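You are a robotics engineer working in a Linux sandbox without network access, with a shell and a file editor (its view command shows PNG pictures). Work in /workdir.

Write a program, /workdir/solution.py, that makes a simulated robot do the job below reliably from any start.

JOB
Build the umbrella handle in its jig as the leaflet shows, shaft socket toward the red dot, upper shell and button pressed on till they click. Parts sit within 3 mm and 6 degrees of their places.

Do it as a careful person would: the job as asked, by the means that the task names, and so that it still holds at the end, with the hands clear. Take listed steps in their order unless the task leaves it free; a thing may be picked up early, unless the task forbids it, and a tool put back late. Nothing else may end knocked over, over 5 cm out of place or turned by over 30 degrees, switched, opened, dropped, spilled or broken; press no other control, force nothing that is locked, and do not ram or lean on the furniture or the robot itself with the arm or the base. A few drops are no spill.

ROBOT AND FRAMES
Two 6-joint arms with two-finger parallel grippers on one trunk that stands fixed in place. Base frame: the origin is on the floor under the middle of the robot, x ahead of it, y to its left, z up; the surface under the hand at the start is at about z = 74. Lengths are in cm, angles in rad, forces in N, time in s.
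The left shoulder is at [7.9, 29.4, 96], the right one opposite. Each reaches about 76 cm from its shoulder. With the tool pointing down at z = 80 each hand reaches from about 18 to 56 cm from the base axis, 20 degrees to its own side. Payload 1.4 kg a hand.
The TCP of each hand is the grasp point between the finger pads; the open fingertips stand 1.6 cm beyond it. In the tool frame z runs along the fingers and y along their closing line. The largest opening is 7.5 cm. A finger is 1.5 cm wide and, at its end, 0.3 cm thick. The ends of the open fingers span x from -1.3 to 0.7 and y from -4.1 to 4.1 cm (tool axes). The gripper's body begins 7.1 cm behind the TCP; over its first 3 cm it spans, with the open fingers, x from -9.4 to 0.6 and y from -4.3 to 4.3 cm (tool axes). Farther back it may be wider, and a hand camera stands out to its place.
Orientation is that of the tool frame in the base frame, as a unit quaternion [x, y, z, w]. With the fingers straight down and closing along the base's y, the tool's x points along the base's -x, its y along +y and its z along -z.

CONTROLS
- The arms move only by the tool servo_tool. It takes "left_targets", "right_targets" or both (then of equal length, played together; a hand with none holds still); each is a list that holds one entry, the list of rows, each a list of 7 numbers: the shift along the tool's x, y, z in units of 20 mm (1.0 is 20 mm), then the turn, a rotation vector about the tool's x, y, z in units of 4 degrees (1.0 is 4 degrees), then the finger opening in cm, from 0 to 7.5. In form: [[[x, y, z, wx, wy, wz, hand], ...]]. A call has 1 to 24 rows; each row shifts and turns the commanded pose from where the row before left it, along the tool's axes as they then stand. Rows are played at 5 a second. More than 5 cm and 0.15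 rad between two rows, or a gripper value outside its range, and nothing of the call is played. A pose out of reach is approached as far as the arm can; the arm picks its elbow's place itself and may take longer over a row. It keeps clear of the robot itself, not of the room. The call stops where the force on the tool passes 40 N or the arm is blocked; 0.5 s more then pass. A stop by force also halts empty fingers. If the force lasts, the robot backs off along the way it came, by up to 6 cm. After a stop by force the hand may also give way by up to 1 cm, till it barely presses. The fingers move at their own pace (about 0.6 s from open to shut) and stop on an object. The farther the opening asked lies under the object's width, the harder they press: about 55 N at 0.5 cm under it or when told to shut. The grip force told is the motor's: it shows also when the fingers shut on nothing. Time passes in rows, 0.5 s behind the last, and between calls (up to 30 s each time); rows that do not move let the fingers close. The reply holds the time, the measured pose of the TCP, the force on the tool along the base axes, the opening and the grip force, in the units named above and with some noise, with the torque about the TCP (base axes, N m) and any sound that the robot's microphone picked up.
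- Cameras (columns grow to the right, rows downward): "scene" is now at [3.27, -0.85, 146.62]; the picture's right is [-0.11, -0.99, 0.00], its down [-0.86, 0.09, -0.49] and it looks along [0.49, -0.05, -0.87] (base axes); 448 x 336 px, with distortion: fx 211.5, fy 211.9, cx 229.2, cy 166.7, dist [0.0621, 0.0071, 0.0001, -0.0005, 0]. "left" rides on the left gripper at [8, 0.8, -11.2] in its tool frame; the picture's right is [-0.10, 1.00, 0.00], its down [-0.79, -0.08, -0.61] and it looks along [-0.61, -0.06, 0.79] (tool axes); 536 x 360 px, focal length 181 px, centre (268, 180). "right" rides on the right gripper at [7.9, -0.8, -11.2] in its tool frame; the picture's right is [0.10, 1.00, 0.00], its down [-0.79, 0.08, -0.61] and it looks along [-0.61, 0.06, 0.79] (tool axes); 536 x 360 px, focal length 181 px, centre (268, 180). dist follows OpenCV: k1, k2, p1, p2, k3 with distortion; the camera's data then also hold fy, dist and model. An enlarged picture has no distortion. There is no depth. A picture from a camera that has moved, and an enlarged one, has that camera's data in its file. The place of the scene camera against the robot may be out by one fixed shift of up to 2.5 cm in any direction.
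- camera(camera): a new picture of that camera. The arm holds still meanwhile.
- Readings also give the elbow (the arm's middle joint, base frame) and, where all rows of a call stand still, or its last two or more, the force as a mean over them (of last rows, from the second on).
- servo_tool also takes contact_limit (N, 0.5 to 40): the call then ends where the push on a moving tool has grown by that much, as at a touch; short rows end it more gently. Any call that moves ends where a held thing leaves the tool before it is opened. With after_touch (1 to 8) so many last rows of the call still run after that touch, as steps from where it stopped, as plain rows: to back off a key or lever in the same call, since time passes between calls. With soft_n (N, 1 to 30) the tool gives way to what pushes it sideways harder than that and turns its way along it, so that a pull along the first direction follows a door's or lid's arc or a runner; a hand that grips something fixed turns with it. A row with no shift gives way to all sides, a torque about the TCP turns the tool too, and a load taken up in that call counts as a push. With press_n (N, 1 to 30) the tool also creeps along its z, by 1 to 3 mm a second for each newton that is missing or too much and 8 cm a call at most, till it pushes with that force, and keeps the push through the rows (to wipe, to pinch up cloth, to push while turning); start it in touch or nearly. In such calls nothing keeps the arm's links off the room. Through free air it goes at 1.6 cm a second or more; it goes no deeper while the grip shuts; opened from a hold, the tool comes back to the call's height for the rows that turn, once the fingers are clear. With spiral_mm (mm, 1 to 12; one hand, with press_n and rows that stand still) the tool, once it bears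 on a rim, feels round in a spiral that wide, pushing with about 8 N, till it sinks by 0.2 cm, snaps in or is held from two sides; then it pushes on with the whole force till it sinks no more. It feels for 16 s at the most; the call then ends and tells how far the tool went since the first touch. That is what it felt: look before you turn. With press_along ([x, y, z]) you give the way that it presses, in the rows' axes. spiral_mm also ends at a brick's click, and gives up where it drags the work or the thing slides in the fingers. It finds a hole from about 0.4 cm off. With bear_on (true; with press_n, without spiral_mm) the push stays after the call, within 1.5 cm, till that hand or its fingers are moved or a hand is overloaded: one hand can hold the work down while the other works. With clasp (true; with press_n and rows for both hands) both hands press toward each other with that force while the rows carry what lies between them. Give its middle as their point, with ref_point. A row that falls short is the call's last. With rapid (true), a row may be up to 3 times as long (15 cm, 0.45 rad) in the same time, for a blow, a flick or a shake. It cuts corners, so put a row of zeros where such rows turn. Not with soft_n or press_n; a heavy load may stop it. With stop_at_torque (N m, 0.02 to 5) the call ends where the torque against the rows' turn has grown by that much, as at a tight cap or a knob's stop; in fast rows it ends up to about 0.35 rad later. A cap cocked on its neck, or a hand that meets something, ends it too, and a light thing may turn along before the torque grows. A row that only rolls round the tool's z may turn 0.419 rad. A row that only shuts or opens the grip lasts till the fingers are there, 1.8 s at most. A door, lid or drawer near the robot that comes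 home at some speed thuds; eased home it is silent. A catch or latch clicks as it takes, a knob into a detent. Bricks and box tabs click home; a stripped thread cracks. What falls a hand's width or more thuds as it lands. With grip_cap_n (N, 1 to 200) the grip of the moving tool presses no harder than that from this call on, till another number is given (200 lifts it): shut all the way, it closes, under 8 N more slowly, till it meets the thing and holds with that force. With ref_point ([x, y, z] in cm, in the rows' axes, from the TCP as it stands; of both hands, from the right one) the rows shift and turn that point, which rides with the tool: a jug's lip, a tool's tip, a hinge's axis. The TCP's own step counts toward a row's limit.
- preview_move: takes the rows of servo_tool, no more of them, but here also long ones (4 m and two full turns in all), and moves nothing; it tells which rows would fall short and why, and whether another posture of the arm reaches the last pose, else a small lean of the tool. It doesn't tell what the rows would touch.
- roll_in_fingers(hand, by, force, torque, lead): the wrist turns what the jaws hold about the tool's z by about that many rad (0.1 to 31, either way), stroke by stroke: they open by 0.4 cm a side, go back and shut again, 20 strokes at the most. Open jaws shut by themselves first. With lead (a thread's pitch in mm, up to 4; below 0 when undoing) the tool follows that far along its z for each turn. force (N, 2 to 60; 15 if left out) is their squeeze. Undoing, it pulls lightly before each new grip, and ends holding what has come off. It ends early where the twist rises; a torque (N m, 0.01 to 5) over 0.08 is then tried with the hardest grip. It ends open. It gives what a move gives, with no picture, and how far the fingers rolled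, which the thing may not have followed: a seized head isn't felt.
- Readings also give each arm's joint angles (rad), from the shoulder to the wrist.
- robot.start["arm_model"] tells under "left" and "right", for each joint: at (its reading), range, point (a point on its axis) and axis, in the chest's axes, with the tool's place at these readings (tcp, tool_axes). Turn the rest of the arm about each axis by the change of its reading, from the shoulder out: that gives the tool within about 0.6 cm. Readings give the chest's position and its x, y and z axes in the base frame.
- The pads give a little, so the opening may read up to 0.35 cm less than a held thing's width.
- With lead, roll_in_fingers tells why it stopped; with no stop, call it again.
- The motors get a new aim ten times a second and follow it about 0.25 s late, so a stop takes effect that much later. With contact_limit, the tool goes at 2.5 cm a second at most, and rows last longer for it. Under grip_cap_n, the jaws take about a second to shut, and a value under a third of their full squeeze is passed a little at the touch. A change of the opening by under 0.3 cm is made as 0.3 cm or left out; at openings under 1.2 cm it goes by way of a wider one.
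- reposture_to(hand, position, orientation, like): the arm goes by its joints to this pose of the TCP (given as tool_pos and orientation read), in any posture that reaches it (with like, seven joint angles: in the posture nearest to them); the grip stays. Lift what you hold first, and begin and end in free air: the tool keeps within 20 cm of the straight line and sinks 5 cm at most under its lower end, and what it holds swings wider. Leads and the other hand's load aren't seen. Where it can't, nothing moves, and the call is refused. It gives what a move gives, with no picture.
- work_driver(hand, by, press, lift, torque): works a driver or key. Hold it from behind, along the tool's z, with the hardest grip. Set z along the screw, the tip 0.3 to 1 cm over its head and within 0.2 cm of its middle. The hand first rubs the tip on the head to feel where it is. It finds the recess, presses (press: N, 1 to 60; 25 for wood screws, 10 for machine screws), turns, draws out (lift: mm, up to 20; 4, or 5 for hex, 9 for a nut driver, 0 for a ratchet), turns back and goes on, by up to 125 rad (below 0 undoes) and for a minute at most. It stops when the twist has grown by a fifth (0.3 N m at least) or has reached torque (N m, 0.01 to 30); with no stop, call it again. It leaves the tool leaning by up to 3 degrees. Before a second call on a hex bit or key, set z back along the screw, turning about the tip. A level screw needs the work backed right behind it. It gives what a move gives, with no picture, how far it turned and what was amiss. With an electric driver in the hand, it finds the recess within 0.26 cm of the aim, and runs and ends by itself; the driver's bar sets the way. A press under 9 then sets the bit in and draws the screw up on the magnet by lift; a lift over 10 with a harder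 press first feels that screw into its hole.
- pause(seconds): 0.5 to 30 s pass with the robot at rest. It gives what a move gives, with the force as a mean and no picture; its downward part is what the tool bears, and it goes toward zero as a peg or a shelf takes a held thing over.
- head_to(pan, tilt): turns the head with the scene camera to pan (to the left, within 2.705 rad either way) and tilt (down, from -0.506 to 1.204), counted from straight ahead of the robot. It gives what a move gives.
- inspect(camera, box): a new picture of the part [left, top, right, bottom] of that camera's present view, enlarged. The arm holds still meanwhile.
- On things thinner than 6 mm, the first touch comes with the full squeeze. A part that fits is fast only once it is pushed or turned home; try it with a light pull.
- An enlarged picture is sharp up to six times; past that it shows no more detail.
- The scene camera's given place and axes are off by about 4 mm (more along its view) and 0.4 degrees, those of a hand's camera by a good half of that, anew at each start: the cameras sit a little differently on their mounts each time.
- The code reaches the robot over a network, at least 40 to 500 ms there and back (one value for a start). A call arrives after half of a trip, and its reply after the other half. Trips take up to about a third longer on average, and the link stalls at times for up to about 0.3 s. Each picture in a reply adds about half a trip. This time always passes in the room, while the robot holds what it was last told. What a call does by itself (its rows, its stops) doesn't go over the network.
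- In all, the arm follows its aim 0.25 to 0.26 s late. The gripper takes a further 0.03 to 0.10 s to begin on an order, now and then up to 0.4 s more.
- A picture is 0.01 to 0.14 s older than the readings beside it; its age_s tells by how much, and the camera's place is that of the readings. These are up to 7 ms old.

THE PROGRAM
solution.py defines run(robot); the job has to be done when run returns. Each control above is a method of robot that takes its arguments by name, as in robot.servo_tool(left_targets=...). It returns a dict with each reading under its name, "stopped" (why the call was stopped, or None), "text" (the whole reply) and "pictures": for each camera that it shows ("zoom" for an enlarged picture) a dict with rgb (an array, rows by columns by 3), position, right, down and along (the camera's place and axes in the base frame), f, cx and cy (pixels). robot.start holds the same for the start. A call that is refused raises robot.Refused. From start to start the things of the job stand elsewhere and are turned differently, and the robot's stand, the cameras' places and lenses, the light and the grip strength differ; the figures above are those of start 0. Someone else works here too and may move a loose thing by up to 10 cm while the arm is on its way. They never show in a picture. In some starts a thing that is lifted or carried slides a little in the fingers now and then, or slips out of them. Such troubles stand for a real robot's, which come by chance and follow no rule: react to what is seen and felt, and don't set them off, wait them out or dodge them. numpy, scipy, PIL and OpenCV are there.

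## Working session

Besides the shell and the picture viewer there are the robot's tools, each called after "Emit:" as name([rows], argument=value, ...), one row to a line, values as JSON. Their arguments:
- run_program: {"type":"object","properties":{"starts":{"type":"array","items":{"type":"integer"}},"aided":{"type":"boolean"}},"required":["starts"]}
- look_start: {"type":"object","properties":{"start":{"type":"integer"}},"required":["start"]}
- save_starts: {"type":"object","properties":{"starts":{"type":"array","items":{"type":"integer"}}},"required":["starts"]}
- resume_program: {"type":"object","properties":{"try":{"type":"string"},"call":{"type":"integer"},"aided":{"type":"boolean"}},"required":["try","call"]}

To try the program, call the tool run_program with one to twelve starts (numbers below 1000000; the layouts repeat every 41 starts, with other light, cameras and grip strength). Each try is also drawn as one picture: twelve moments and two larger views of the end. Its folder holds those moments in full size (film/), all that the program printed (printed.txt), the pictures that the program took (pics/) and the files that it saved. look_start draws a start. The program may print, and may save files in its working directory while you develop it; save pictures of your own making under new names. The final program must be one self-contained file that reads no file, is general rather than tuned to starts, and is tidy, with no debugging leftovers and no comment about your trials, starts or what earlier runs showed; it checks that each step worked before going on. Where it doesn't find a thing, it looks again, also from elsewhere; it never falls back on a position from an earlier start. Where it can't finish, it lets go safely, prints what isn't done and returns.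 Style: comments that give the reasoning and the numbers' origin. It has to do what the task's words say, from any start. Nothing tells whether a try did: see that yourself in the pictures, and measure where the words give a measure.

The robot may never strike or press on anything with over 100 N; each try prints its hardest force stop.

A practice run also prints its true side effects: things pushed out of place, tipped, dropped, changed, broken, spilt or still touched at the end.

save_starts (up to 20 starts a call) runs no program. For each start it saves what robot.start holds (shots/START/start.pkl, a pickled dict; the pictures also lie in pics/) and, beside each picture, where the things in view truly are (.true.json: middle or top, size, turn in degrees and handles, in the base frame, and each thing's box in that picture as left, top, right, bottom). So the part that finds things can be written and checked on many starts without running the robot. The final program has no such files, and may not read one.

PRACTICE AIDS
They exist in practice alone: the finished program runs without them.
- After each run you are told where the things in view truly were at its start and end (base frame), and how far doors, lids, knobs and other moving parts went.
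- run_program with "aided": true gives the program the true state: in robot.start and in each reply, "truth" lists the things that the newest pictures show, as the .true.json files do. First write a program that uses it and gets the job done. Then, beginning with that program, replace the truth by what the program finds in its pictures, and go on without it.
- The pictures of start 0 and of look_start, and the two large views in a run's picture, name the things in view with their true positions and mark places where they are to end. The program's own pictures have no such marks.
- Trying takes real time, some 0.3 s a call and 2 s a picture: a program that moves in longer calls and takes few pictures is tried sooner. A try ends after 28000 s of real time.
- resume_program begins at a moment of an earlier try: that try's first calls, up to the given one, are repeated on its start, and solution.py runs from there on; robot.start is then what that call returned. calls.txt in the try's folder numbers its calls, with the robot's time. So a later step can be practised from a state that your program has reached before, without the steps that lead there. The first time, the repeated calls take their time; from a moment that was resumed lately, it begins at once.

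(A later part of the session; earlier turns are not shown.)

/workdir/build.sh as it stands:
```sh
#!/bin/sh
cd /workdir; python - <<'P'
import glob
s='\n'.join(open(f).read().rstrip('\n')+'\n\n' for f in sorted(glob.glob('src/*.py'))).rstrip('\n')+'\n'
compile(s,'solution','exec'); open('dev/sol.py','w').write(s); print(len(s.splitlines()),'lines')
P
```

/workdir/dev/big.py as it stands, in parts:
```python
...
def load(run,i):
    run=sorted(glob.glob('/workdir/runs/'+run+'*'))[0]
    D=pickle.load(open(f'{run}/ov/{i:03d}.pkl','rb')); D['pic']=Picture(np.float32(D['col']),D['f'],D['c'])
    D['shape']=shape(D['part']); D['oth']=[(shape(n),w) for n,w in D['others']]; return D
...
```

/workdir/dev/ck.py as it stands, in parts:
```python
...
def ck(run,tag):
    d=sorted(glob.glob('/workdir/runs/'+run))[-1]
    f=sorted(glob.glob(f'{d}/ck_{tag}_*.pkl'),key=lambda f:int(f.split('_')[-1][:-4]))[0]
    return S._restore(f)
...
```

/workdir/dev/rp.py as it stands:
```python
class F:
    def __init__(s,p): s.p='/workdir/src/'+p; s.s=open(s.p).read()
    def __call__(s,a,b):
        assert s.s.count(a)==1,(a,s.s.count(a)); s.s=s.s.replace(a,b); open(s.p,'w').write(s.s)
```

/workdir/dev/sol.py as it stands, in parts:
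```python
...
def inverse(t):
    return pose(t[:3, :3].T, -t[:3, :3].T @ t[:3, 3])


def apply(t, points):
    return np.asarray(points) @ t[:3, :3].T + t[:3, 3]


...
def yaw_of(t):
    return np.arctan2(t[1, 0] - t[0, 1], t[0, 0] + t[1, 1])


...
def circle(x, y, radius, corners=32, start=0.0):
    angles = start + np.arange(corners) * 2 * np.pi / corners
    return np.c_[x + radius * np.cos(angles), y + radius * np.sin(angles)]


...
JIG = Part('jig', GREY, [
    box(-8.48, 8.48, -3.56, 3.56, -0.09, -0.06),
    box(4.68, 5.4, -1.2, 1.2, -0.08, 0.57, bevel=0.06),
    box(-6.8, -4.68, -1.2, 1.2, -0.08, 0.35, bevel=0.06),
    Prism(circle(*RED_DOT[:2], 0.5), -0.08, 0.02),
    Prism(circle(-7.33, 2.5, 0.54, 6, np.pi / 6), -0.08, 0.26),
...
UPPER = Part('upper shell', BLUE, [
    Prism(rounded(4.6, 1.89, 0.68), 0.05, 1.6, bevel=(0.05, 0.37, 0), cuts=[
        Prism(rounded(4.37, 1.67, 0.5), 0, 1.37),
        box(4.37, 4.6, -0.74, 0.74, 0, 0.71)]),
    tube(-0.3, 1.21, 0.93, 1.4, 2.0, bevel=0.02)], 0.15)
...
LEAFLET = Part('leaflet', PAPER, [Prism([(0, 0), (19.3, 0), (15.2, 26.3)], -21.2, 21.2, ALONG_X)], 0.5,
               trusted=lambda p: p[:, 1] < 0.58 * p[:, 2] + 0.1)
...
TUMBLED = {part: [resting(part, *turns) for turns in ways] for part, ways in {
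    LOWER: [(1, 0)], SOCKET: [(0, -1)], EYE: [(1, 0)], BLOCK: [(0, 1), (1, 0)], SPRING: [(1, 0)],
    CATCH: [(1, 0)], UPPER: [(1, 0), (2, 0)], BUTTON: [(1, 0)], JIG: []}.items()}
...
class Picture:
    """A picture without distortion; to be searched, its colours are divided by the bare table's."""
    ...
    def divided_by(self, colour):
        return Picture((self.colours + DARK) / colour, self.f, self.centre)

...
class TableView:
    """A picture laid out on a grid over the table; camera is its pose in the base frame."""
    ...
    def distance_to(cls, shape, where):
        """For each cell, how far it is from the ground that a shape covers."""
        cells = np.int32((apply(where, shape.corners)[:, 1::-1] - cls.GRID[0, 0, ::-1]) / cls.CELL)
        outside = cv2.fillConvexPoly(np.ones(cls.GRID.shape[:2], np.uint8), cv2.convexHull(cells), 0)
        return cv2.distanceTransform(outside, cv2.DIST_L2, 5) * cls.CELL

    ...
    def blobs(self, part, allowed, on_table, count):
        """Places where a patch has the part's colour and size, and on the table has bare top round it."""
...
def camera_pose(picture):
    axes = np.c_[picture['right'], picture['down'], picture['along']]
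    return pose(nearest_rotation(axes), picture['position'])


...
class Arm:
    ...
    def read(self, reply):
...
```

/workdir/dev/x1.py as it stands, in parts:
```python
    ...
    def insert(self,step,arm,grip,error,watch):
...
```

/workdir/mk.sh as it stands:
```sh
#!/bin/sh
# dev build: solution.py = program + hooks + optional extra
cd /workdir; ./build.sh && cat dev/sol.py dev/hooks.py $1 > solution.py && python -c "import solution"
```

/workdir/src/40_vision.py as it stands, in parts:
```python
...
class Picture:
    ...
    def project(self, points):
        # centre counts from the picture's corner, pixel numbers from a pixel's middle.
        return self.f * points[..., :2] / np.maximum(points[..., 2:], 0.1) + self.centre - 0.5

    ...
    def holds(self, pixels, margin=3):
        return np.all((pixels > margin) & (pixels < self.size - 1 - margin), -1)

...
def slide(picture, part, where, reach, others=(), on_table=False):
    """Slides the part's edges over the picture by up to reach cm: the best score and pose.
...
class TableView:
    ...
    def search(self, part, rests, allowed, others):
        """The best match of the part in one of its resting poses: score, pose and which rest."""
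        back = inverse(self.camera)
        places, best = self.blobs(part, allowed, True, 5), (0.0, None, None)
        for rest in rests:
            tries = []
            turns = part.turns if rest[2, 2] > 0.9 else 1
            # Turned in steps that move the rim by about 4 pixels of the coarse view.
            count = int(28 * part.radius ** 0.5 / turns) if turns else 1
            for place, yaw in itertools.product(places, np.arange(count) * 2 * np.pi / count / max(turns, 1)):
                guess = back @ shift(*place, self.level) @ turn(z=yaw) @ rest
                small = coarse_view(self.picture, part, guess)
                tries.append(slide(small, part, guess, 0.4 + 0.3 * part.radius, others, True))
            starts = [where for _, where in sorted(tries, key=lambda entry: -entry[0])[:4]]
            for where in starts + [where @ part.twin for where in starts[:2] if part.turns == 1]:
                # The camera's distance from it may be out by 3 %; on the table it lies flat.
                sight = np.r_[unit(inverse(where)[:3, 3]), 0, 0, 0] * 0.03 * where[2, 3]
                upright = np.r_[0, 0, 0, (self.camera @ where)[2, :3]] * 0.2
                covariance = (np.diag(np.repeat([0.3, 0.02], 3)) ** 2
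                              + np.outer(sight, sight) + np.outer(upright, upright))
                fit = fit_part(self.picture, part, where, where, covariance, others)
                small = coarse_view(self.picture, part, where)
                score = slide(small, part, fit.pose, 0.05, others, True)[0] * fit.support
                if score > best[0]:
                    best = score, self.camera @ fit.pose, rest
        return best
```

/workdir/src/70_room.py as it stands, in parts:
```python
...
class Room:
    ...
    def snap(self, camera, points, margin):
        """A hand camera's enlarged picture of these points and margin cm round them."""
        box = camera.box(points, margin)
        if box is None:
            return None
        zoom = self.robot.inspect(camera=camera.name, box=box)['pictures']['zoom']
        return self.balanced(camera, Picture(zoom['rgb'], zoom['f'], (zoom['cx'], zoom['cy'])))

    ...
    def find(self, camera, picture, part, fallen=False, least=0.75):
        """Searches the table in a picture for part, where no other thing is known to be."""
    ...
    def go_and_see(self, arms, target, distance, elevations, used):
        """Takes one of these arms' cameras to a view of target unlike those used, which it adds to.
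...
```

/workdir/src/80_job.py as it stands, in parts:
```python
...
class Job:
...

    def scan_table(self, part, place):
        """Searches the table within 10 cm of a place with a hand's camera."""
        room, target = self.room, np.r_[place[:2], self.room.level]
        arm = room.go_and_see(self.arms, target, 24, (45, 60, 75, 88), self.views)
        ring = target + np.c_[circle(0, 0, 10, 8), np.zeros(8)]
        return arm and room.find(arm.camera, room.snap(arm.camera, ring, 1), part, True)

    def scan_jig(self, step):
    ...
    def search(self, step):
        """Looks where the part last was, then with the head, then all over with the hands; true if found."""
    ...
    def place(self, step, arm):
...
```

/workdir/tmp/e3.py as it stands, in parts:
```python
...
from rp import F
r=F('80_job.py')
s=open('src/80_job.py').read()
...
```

View /workdir/tmp/a.png

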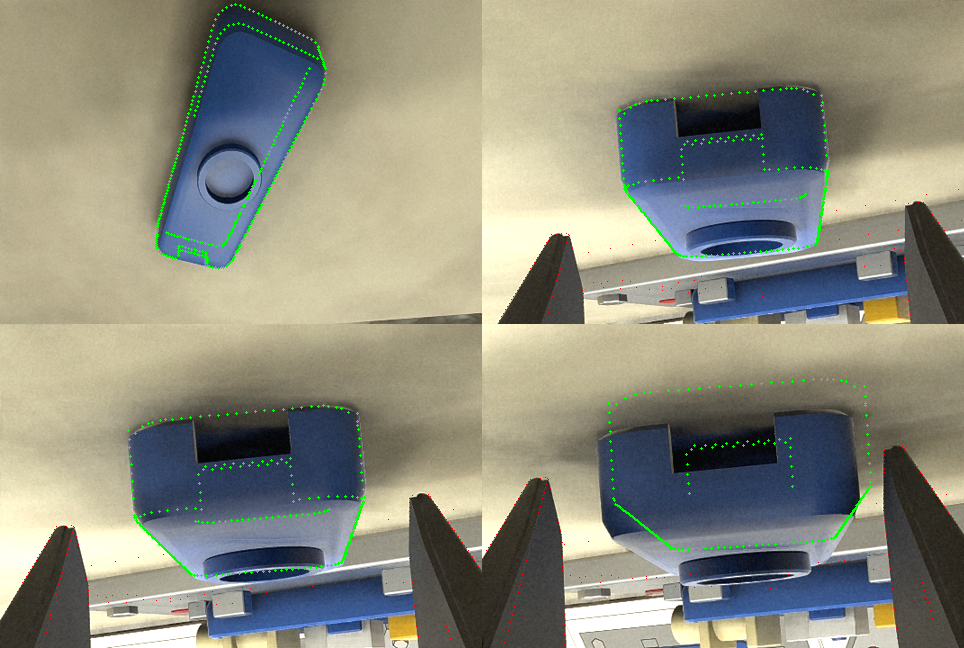

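```bash
cd /workdir; cat dev/ck.py; cat runs/048_start215/pics/495_zoom.json | head -c 600; echo; sed -n '485,503p' runs/048_start215/calls.txt; sed -n '/^def slide/,/^class TableView/p' src/40_vision.py
```

```text
import sys, os, glob, importlib.util
os.chdir('/workdir/tmp'); sys.path.insert(0,'/workdir')
import solution as S
from solution import *
import numpy as np, cv2
class Dummy:
    class Refused(Exception): pass
S._S['proxy']=Dummy()
def ck(run,tag):
    d=sorted(glob.glob('/workdir/runs/'+run))[-1]
    f=sorted(glob.glob(f'{d}/ck_{tag}_*.pkl'),key=lambda f:int(f.split('_')[-1][:-4]))[0]
    return S._restore(f)
def chart(job,path='/workdir/tmp/a.png',marks=()):
    room=job.room; view=TableView(room.overview,room.scene.pose,room.level)
    im=np.dstack([view.lay_out(room.overview.colours[...,i],0) for i in (2,1,0)]); im=np.uint8(np.clip(im*np.array([.82,1,1.05])*170,0,255))
    def outline(m,c):
        cs,_=cv2.findContours(np.uint8(m),cv2.RETR_LIST,cv2.CHAIN_APPROX_NONE); cv2.drawContours(im,cs,-1,c,1)
    outline(room.free>0,(0,255,0)); outline(room.clutter<=0,(0,0,255)); outline(room.inland>0,(255,255,0))
    for t in room.things.values():
        if t.seen: outline(TableView.distance_to(t.part,t.pose)<=0,(255,0,255))
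    im=im[::-1,::-1][:,120:680]
    return np.ascontiguousarray(im)
{"position": [44.29, 17.98, 90.28], "right": [0.7756, 0.6301, 0.037], "down": [0.4072, -0.5443, 0.7334], "along": [0.4822, -0.5539, -0.6788], "f": 650.3, "cx": 273.4, "cy": 334.7, "age_s": 0.112}
485 731.6 s inspect
486 732.1 s inspect
487 732.4 s inspect
488 738.4 s servo_tool
489 739.1 s servo_tool
490 741.0 s servo_tool
491 741.1 s inspect
492 741.4 s inspect
493 742.6 s servo_tool
494 744.8 s servo_tool
495 748.8 s servo_tool
496 750.4 s servo_tool
497 750.4 s inspect
498 756.4 s servo_tool
499 756.4 s inspect
500 769.7 s servo_tool
501 773.0 s servo_tool
502 773.1 s inspect
503 783.7 s servo_tool
def slide(picture, part, where, reach, others=(), on_table=False):
    """Slides the part's edges over the picture by up to reach cm: the best score and pose.

    The score adds how well edges run along the part's and how the colour
    changes across its outline, each from 0 to 1.
    """
    edges = Edges(picture, part, where, others)
    if edges.count < 15 or not edges.outline.any():
        return -1.0, where
    low = np.floor(edges.pixels.min(0)).astype(int) - 3
    high = np.ceil(edges.pixels.max(0)).astype(int) + 4
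    kernel = np.zeros((*(high - low)[::-1], 4), np.float32)

    def mark(pixels, channel, values):
        np.add.at(kernel[..., channel], tuple((np.round(pixels).astype(int) - low).T[::-1]), values)

    nx, ny = edges.normals.T
    weights = edges.weights / edges.weights.sum()
    mark(edges.pixels, 0, weights * (nx * nx - ny * ny))
    mark(edges.pixels, 1, weights * 2 * nx * ny)
    rim, out = edges.pixels[edges.outline], edges.normals[edges.outline]
    mark(rim - 1.5 * out, 2, 0.6 / len(rim))
    mark(rim + 2.0 * out, 2, -0.3 / len(rim))
    mark(rim + 3.0 * out, 3, 0.4 * on_table / len(rim))
    layers = [*np.moveaxis(picture.grain(), 2, 0), picture.likeness(part.colour), picture.likeness(BARE)]
    room = int(np.ceil(reach * picture.f / where[2, 3]))
    start, end = np.maximum(low - room, 0), np.minimum(high + room, picture.size)
    area = np.dstack([layer[start[1]:end[1], start[0]:end[0]] for layer in layers])
    area = np.pad(area, [*zip((start - low + room)[::-1], (high + room - end)[::-1]), (0, 0)])
    scores = cv2.matchTemplate(area, kernel, cv2.TM_CCORR)
    # A slight pull toward the expected place settles ties.
    steps = np.arange(-room, room + 1)
    scores -= 0.05 * (steps[:, None] ** 2 + steps ** 2) / room ** 2
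    row, column = np.unravel_index(scores.argmax(), scores.shape)
    middle = apply(where, part.middle)
    moved = picture.rays(picture.project(middle) + (steps[column], steps[row]))
    return scores[row, column], pose(rot(np.cross(unit(middle), unit(moved)))) @ where


def find_edges(picture, edges, reach, colour=None):
    """Looks across each edge point for the likeliest edge: its offset in pixels and strength."""
    steps = np.arange(-reach - 2, reach + 2.01, 0.5)
    lines = edges.pixels[:, None] + steps[:, None] * edges.normals[:, None]
    along = edges.normals[:, None, ::-1] * (1.5, -1.5)
    tone = sum(sample(picture.tone, lines + side * along) for side in (-1, 0, 1)) / 3
    slope = np.linalg.norm(tone[:, 3:] - tone[:, :-3], axis=2) / 1.5
    strength = (slope / np.sqrt(tone[:, 3:, 0] + tone[:, :-3, 0]) * 1.4)[:, 1:-1]
    places = (steps[3:] + steps[:-3])[1:-1] / 2
    peaks = (slope[:, 1:-1] >= slope[:, :-2]) & (slope[:, 1:-1] > slope[:, 2:])
    merit = peaks * np.sqrt(strength) * np.exp(-0.5 * (places / (0.7 * reach)) ** 2)
    if colour:
        like = sample(picture.likeness(colour), lines)
        merit *= 0.4 + edges.outline[:, None] * np.maximum(like[:, :-5] - like[:, 5:], 0)
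    each, best = np.arange(len(merit)), merit.argmax(1)
    before, at, after = (slope[each, best + i] for i in range(3))
    offset = places[best] + 0.25 * (before - after) / np.minimum(before - 2 * at + after, -1e-9)
    return np.clip(offset, -reach - 1, reach + 1), strength[each, best] * peaks[each, best]


class Fit:
    """The pose that best agrees with the edges in some pictures and with what was expected.

    views lists (picture, shape, its pose in the fitted frame, others in front).
    pose and covariance are the result; support is the share of the edges that
    were found where they should be, and colour how much of the rim has the part's.
    """

    def __init__(self, views, start, expected, covariance, reaches):
        self.pose, self.covariance = start, covariance
        self.support = self.colour = self.share = 0.0
        belief = np.linalg.inv(covariance)
        for reach in reaches:
            found = [self.measure(*view, reach) for view in views]
            if min(edges.count for edges, _, _ in found) < 15:
                self.support = 0.0
                return
            for width in np.maximum(0.7 * reach * 0.7 ** np.arange(4), 0.8):
                rows = [self.compare(view[0], view[2], *more) for view, more in zip(views, found)]
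                motion, miss, weights, clear = (np.concatenate(column) for column in zip(*rows))
                # Neighbouring edge points share their errors: a view counts as
                # about 15 separate points, each good to half a pixel at best.
                trust = weights * clear / (1 + (miss / width) ** 2) ** 2
                trust *= 15 * len(views) / weights.sum() / (0.6 * width) ** 2
                normal = motion.T @ (motion * trust[:, None]) + belief
                pull = motion.T @ (trust * miss) + belief @ between(self.pose, expected)
                self.pose = self.pose @ nudge(np.linalg.solve(normal, pull))
        self.covariance = np.linalg.inv(normal)
        self.support = np.average(clear * (np.abs(miss) < 1.3), weights=weights)
        picture, shape, edges = *views[0][:2], found[0][0]
        self.share = edges.share
        if isinstance(shape, Part) and edges.outline.any():
            rim, out = edges.pixels[edges.outline], edges.normals[edges.outline]
            self.colour = sample(picture.likeness(shape.colour), rim - 2 * out).mean()
            if shape is SPRING:
                # The jig's blocks are steel too, but smooth; 1.5 mm inside its rim a coil has light and dark turns.
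                inside = rim - 0.15 * picture.f / self.pose[2, 3] * out
                self.support *= min(1, np.median(sample(picture.roughness(), inside)) / 0.05)

    def measure(self, picture, shape, offset, others, reach):
        edges = Edges(picture, shape, self.pose @ offset, others)
        if edges.count == 0:
            return edges, None, None
        shifts, strength = find_edges(picture, edges, reach, getattr(shape, 'colour', None))
        # Grain makes slopes of up to about 0.8 % of the table's brightness a pixel.
        clear = np.clip((strength - 0.008) / 0.012, 0, 1)
        return edges, edges.pixels + shifts[:, None] * edges.normals, clear

    def compare(self, picture, offset, edges, targets, clear):
        points = apply(offset, edges.points)
        motion = np.einsum('ni,nij->nj', edges.normals, image_motion(picture, self.pose, points))
        miss = np.sum((targets - picture.project(apply(self.pose, points))) * edges.normals, 1)
        return motion, miss, edges.weights, clear


def fit_part(picture, part, start, expected, covariance, others=()):
    """Fits from a start that slide gave, whose pixels may be larger than the picture's."""
    coarse = picture.f / coarse_view(picture, part, start).f
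    reaches = [r for r in (12, 8, 5) if r < 3.5 * coarse] + [3, 2, 2]
    return Fit([(picture, part, np.eye(4), others)], start, expected, covariance, reaches)


def search_near(picture, part, expected, covariance, slack, others):
    """Searches what the covariance allows, up to three standard deviations, and fits with slack added."""
    small = coarse_view(picture, part, expected)
    root = np.linalg.cholesky(covariance)
    motion = image_motion(small, expected, part.corners) @ root
    drift = motion.mean(0)
    # The two ways in which the outline may change most, other than by sliding.
    _, sizes, ways = np.linalg.svd((motion - drift).reshape(-1, 6) / len(motion) ** 0.5, False)
    counts = np.minimum(4, (2.5 * sizes[:2] / 1.5).astype(int))
    grids = [np.arange(-count, count + 1) * 2.5 / (count + 0.5) for count in counts]
    reach = (3 * np.linalg.norm(drift, 2) + 2) * expected[2, 3] / small.f
    tries = []
    for steps in itertools.product(*grids):
        score, where = slide(small, part, expected @ nudge(root @ (steps @ ways[:2])), reach, others)
        tries.append((score - 0.01 * np.dot(steps, steps), where))
    tries.sort(key=lambda entry: -entry[0])
    fits = [fit_part(picture, part, where, expected, covariance + slack, others) for _, where in tries[:2]]
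    return max(fits, key=lambda fit: fit.support)


def landed(part, where, bodies):
    """The pose moved along the line of sight to where the part first rests on one of the bodies."""
    sight = unit(apply(where, part.middle))
    for depth in np.arange(-3, 2, 0.1):
        at = shift(*depth * sight) @ where
        if any(shape.gap(apply(inverse(place) @ at, part.point), 0).min() < -0.1 for shape, place in bodies):
            break
    return at


def search_leaning(picture, part, guesses, bodies):
    """The best match of a part that lies on the bodies, leaning off one of these poses: score and pose.

    The first of the poses is an upright one.
    """
    chance, small = np.random.default_rng(0), coarse_view(picture, part, guesses[0])

    def wobble(where, spread, reach):
        """Slides the part after a random turn about its middle; the larger it is, the less it can lean."""
        lean = turn(*chance.normal(0, spread / part.radius ** 0.5, 3))
        return slide(small, part, where @ shift(*part.middle) @ lean @ shift(*-part.middle), reach)

    tries = [wobble(guesses[i % len(guesses)], 0.5, 0.4 + 0.3 * part.radius) for i in range(1500)]
    found = []
    for score, where in sorted(tries, key=lambda entry: -entry[0])[:12]:
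        for spread in np.geomspace(0.3, 0.06, 50):
            score, where = max((score, where), wobble(where, spread, 0.2), key=lambda entry: entry[0])
        sight = np.r_[unit(inverse(where)[:3, 3]), 0, 0, 0]
        covariance = 0.2 ** 2 * np.eye(6) + np.outer(sight, sight)
        where = fit_part(picture, part, where, where, covariance).pose
        # Its distance is told either by its size or by what it lies on.
        for start in (where, landed(part, where, bodies)):
            fit = fit_part(picture, part, start, start, 0.2 ** 2 * np.eye(6), bodies)
            # The few edges of a part that is mostly hidden match too easily.
            found.append((score * fit.support * min(1, 1.5 * fit.share), fit.pose))
    # Of matches that are about as good, one that lies flat on a face is the likelier.
    return max(found, key=lambda entry: entry[0] * np.abs(guesses[0][:3, 2] @ entry[1][:3, :3]).max() ** 0.5)


def commonest_colour(rgb):
    """The colour round which most of these pixels cluster."""
    logs = np.log(np.reshape(rgb, (-1, 3)) + DARK)
    logs = np.c_[logs[:, 0] - logs[:, 1], logs[:, 2] - logs[:, 1], logs[:, 1]]
    middle = np.median(logs, 0)
    for width in np.repeat([0.08, 0.04, 0.025], 4):
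        weights = np.exp(-0.5 * np.sum(((logs - middle) / (width, width, 0.25)) ** 2, 1))
        middle = np.average(logs, 0, weights + 1e-12)
    return np.exp(middle[2] + np.array([middle[0], 0, middle[1]]))


def main_colours(rgb, count):
    """The commonest colours of these pixels, one after the other."""
    rgb = np.reshape(rgb, (-1, 3))
    for _ in range(count):
        if len(rgb):
            colour = commonest_colour(rgb)
            yield colour
            rgb = rgb[np.ptp(np.log((rgb + DARK) / colour), axis=1) > 0.08]


def stitch(tiles):
    """Joins enlargements from one camera place into one picture: rgb, f and centre."""
    f = max(tile['f'] for tile in tiles)
    corners = [f * (np.array(corner) - (tile['cx'], tile['cy'])) / tile['f']
               for tile in tiles for corner in ((0, 0), tile['rgb'].shape[1::-1])]
    centre, size = -np.min(corners, 0), np.ptp(corners, axis=0).astype(int)
    total = np.full((*size[::-1], 4), 1e-6, np.float32)
    for tile in tiles:
        # Exposure differs from tile to tile, so they fade into each other.
        weight = np.outer(*(np.bartlett(n + 2)[1:-1] for n in tile['rgb'].shape[:2]))[..., None]
        scale = f / tile['f']
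        offset = centre - 0.5 + scale * (0.5 - np.array([tile['cx'], tile['cy']]))
        total += cv2.warpAffine(np.float32(np.dstack([tile['rgb'] * weight, weight])),
                                np.c_[scale * np.eye(2), offset], tuple(size))
    return total[..., :3] / total[..., 3:], f, centre


class TableView:
```

```bash
cd /workdir; ./mk.sh >/dev/null; cat > tmp/t1.py <<'E'
import sys; sys.path.insert(0,'/workdir/dev')
from ck import *
import json,re
from PIL import Image
def pic_of(run,call):
    d='/workdir/runs/'+run
    lines=open(d+'/calls.txt').read().splitlines()
    n=sum('inspect' in l for l in lines[:call])
    fs=sorted(glob.glob(d+'/pics/*_zoom.png'),key=lambda f:int(os.path.basename(f).split('_')[0]))
    return fs[n-1]
for run,tag,call,side in (('048_start215',6,499,0),('048_start215',6,544,1)):
    job=ck(run,tag); room=job.room
    f=pic_of(run,call); j=json.load(open(f[:-3]+'json')); rgb=np.array(Image.open(f).convert('RGB'))
    arm=room.arms[side]
    pic=Picture(rgb,j['f'],(j['cx'],j['cy'])).divided_by(arm.camera.table)
    cam=camera_pose(j)
    view=TableView(pic,cam,room.level)
    allowed=view.distance_to(JIG,room.things[JIG].pose)>0.3
    allowed&=view.distance_to(LEAFLET,room.things[LEAFLET].pose)>0.3
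    print(f, view.blobs(UPPER,allowed,True,5))
    for rest in [np.eye(4)]+TUMBLED[UPPER]:
        s,w,_=view.search(UPPER,[rest],allowed,[])
        print(round(s,2), w[:3,3], np.degrees(yaw_of(w@inverse(rest))))
    if side==0: cv2.imwrite('/workdir/tmp/a.png',rgb[:,:,::-1])
E
rm -f tmp/a.png; python tmp/t1.py
```

```text
/workdir/runs/048_start215/pics/545_zoom.png [array([41.4,  4.8]), array([37.4,  4.8]), array([45.2,  3.8]), array([39.4,  1.4]), array([44.2,  7.6])]
0.4 [39.528  2.966 73.942] -155.42325508029063
0.49 [39.818  1.201 77.085] 108.83253933222676
0.89 [38.196  3.61  76.813] -156.36529745371678
/workdir/runs/048_start215/pics/592_zoom.png [array([40.6,  5.8]), array([36.8,  4.8]), array([53.4, 13. ]), array([44.2,  7.4]), array([50.6, 15.8])]
1.5 [39.223  5.409 74.672] -159.7430170835247
0.58 [51.467 12.408 75.86 ] -132.51155143828117
1.37 [39.367  5.44  76.179] -159.7498235503691
```

View /workdir/tmp/a.png

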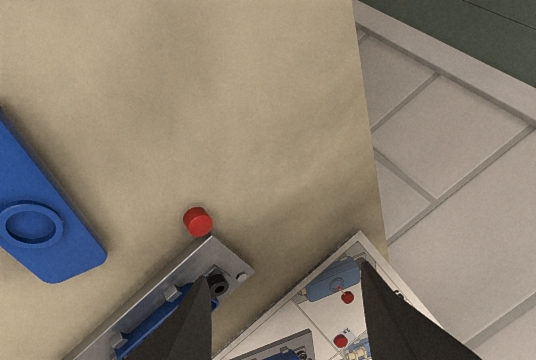

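```bash
cd /workdir; python - <<'E'
import sys; sys.path.insert(0,'dev')
from rp import F
r=F('80_job.py')
r('''    def scan_table(self, part, place):
        """Searches the table within 10 cm of a place with a hand's camera."""
        room, target = self.room, np.r_[place[:2], self.room.level]
        arm = room.go_and_see(self.arms, target, 24, (45, 60, 75, 88), self.views)
        ring = target + np.c_[circle(0, 0, 10, 8), np.zeros(8)]
        return arm and room.find(arm.camera, room.snap(arm.camera, ring, 1), part, True)
''','''    def scan_table(self, part, place, again=True):
        """Searches the table within 10 cm of a place with a hand's camera."""
        room, target = self.room, np.r_[place[:2], self.room.level]
        arm = room.go_and_see(self.arms, target, 24, (45, 60, 75, 88), self.views)
        picture = arm and room.snap(arm.camera, target + np.c_[circle(0, 0, 10, 8), np.zeros(8)], 1)
        if not picture or not room.find(arm.camera, picture, part, True):
            return False
        corners = apply(self.things[part].pose, part.corners)
        if again and not picture.holds(picture.project(apply(inverse(arm.camera.pose), corners))).all():
            # Cut off by the picture's edge, it may seem to lie another way up.
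            self.scan_table(part, corners.mean(0), False)
        return True
''')
r=F('40_vision.py')
r('''                score = slide(small, part, fit.pose, 0.05, others, True)[0] * fit.support
''','''                score = slide(small, part, fit.pose, 0.05, others, True)[0] * fit.support
                # Upside down a part has much the same outline, but it seldom lands that way.
                score *= 0.9 if rest[2, 2] < -0.9 else 1
''')
E
grep -n "def holds" -A4 src/40_vision.py; sed -n 300,458p src/70_room.py; ./mk.sh
```

```text
42:    def holds(self, pixels, margin=3):
43-        return np.all((pixels > margin) & (pixels < self.size - 1 - margin), -1)
44-
45-    def divided_by(self, colour):
46-        return Picture((self.colours + DARK) / colour, self.f, self.centre)
        local.append(np.broadcast_to(HAND_BALLS[:, :3], (len(joints), len(HAND_BALLS), 3)))
        radii = [np.zeros(2 * len(FINGER_POINTS)), HAND_BALLS[:, 3]]
        if held:
            skin = apply(held[1], held[0].point[::max(1, len(held[0].point) // 60)])
            local.append(np.broadcast_to(skin, (len(joints), *skin.shape)))
            radii.append(np.zeros(len(skin)))
        centres = [np.concatenate(local, 1) @ tools[:, :3, :3].transpose(0, 2, 1) + tools[:, None, :3, 3]]
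        for start, end, count in ((1, 2, 6), (2, 3, 7), (3, 4, 2)):
            parts = np.linspace(0, 1, count)[:, None]
            centres.append(points[:, None, start] * (1 - parts) + points[:, None, end] * parts)
            radii.append(np.full(len(parts), 4.5))
        return np.concatenate(centres, 1), np.concatenate(radii)

    def clearance(self, arm, joints, openings, held=None, skip=(), mind_other=True):
        """For each posture, the least gap between the arm and anything, up to 3 cm."""
        centres, radii = self.balls(arm, joints, openings, held)
        points = centres.reshape(-1, 3)
        heights = points[:, 2] - self.level
        # Fingertips are meant to come close to the table.
        gaps = heights + 0.4
        if self.clutter is not None:
            gaps = np.minimum(gaps, np.maximum(TableView.lookup(self.clutter, points), heights - CLUTTER_HEIGHT))
        reach = np.tile(radii, len(joints)) + 3
        for thing in self.things.values():
            if thing.seen and thing not in skip and thing is not arm.held:
                gaps = np.minimum(gaps, thing.part.solid.gap(apply(inverse(thing.pose), points), reach))
        gaps = gaps.reshape(len(joints), -1) - radii
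        # The guard goes by the readings.
        read = self.balls(arm, joints - arm.offsets(), openings, held)[0]
        beyond = read[..., ::2] - PLINTH
        gaps = np.minimum(gaps, np.linalg.norm(np.maximum(beyond, 0), axis=2) - radii)
        if mind_other:
            other = self.other(arm)
            theirs, their_radii = self.balls(other, other.joints[None], other.gap)
            mine, some = (np.flatnonzero((r > 0) | (np.arange(len(r)) % 12 == 0)) for r in (radii, their_radii))
            apart = np.linalg.norm(centres[:, mine, None] - theirs[0, some], axis=3) - their_radii[some]
            # The robot's own guard wants some room between the arms, too.
            gaps[:, mine] = np.minimum(gaps[:, mine], apart.min(2) - radii[mine] - 3)
        return np.minimum(gaps.min(1), 3)

    def route(self, arm, end, level, inward):
        """Postures on a way up to a level of the TCP, across and down to the end posture.

        The way across lies inward cm nearer to the shoulder than its ends.
        """
        ends = np.array([arm.joints, end])
        tops = arm.chain.forward(ends)[0]
        tops[:, 2, 3] = np.maximum(tops[:, 2, 3], level)
        tops[:, :2, 3] += inward * unit(arm.chain.foot - tops[:, :2, 3])
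        top_joints = arm.chain.solve(tops, ends)[0]
        corners = [ends[0], *top_joints, ends[1]]
        # 16 cm a second with an empty hand, half of that with a part.
        pace = 1.6 if arm.held else 3.2
        legs = []
        for start, stop in zip(corners, corners[1:]):
            length = np.linalg.norm((stop - start) * (50, 45, 30, 20, 20, 14))
            if length < 0.05:
                continue
            count = int(1.5 * length / pace) + 2
            parts = (np.arange(count) + 1) / count
            parts = (parts ** 2 * (3 - 2 * parts))[:, None]
            joints = start * (1 - parts) + stop * parts
            tools = arm.chain.forward(joints)[0]
            heights = arm.chain.forward(np.array([start, stop]))[0][:, 2, 3]
            tools[:, 2, 3] = heights[0] + parts[:, 0] * (heights[1] - heights[0])
            legs.append(arm.chain.solve(tools, joints)[0])
        return np.vstack([arm.joints, *legs])

    def clearest_way(self, arm, end):
        """The tool's poses on the lowest clear way, or else the clearest, and the room it lacks."""
        held = arm.held and (arm.held.part, arm.held.local)
        best = None, np.inf
        for height, inward in itertools.product((0, 3.5, 5, 7, 10, 14, 19, 25, 31), (0, 4)):
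            joints = self.route(arm, end, TABLE + height, inward)
            gaps = self.clearance(arm, joints, arm.gap, held)
            # The hand strays by about 1 cm while it moves; the ends are as near as they are.
            tools = arm.chain.forward(joints)[0]
            from_ends = [np.linalg.norm(tools[:, :3, 3] - tools[i, :3, 3], axis=1) for i in (0, -1)]
            wanted = np.minimum(gaps[0] + 0.2 * from_ends[0], gaps[-1] + 0.2 * from_ends[1]) - 0.3
            lack = np.max(np.minimum(wanted, 1.3 if held else 2.0) - gaps)
            if lack < best[1]:
                best = tools, lack
            if lack <= 0:
                break
        return best

    def travel(self, arm, goal, end=None):
        """Takes the hand to goal by the lowest clear way; a part that slips then falls least."""
        if end is None:
            end, reached = (each[0] for each in arm.solve(goal[None]))
            if not reached:
                raise Trouble(f'the {arm.side} arm does not reach there')
        arm.reset_aim()
        tools, lack = self.clearest_way(arm, end)
        if lack > 0 and not self.is_parked(self.other(arm)):
            self.park(self.other(arm))
            tools, lack = self.clearest_way(arm, end)
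        if lack > 0.8:
            raise Trouble(f'no clear way for the {arm.side} arm')
        last = arm.as_read(goal, end)
        arm.play([*tools[1:-1], last, last, last, last])
        arm.reset_aim()

    @staticmethod
    def parking(arm):
        """A posture drawn in beside the shoulder, out of the head's view of the table."""
        bearing = 1.2 * np.sign(arm.chain.foot[1])
        goal = shift(*arm.chain.foot, TABLE + 27) @ turn(z=bearing) @ shift(23) @ turn(y=np.pi)
        return arm.solve(goal[None])[0][0]

    def is_parked(self, arm):
        return np.abs(arm.joints - self.parking(arm)).max() < 0.1

    def park(self, arm):
        if not self.is_parked(arm):
            tools = self.clearest_way(arm, self.parking(arm))[0]
            arm.play([*tools[1:], tools[-1], tools[-1]])

    def viewpoints(self, arm, target, distance, elevations):
        """Reachable, clear hand poses whose camera looks at target past the fingers.

        Returns their poses, postures, costs and lines of sight.
        """
        goals, sights = [], []
        for bearing, elevation, roll in itertools.product(
                np.radians(np.arange(0, 360, 15)), np.radians(elevations), np.radians([0, 45, -45, 90, -90])):
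            axes = turn(z=bearing) @ turn(y=np.pi / 2 + elevation) @ turn(z=roll)
            # The line of sight lies 10 degrees off the tool's z, which keeps the fingers out of it.
            goals.append(shift(*target) @ axes @ shift(z=-distance) @ turn(y=0.17) @ shift(*-arm.camera.local[:3, 3]))
            sights.append(axes[:3, 2])
        goals, sights = np.array(goals), np.array(sights)
        joints, reached = arm.solve(goals)
        goals, sights, joints = goals[reached], sights[reached], joints[reached]
        gaps = self.clearance(arm, joints, arm.OPEN, mind_other=False) if len(joints) else np.zeros(0)
        costs = arm.chain.strain(joints) + 0.2 * joints[:, arm.chain.ROLL] ** 2 + 3 - gaps
        clear = gaps > 1.5
        return goals[clear], joints[clear], costs[clear], sights[clear]

    def go_and_see(self, arms, target, distance, elevations, used):
        """Takes one of these arms' cameras to a view of target unlike those used, which it adds to.

        Returns the arm, or None if none can.
        """
        options = []
        for arm in arms:
            for goal, joints, cost, sight in zip(*self.viewpoints(arm, target, distance, elevations)):
                cost += sum(2 * np.exp(-np.linalg.norm(joints - old)) + 2 * np.exp(-3 * np.linalg.norm(sight - way))
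                            for old, way in used)
                options.append((cost + self.is_parked(arm), arm, goal, joints, sight))
        if not options:
            return None
        _, arm, goal, joints, sight = min(options, key=lambda option: option[0])
        used.append((joints, sight))
        self.park(self.other(arm))
        self.travel(arm, goal, joints)
        if arm.opening < arm.OPEN:
            arm.grip(arm.OPEN)
        return arm

2597 lines
```

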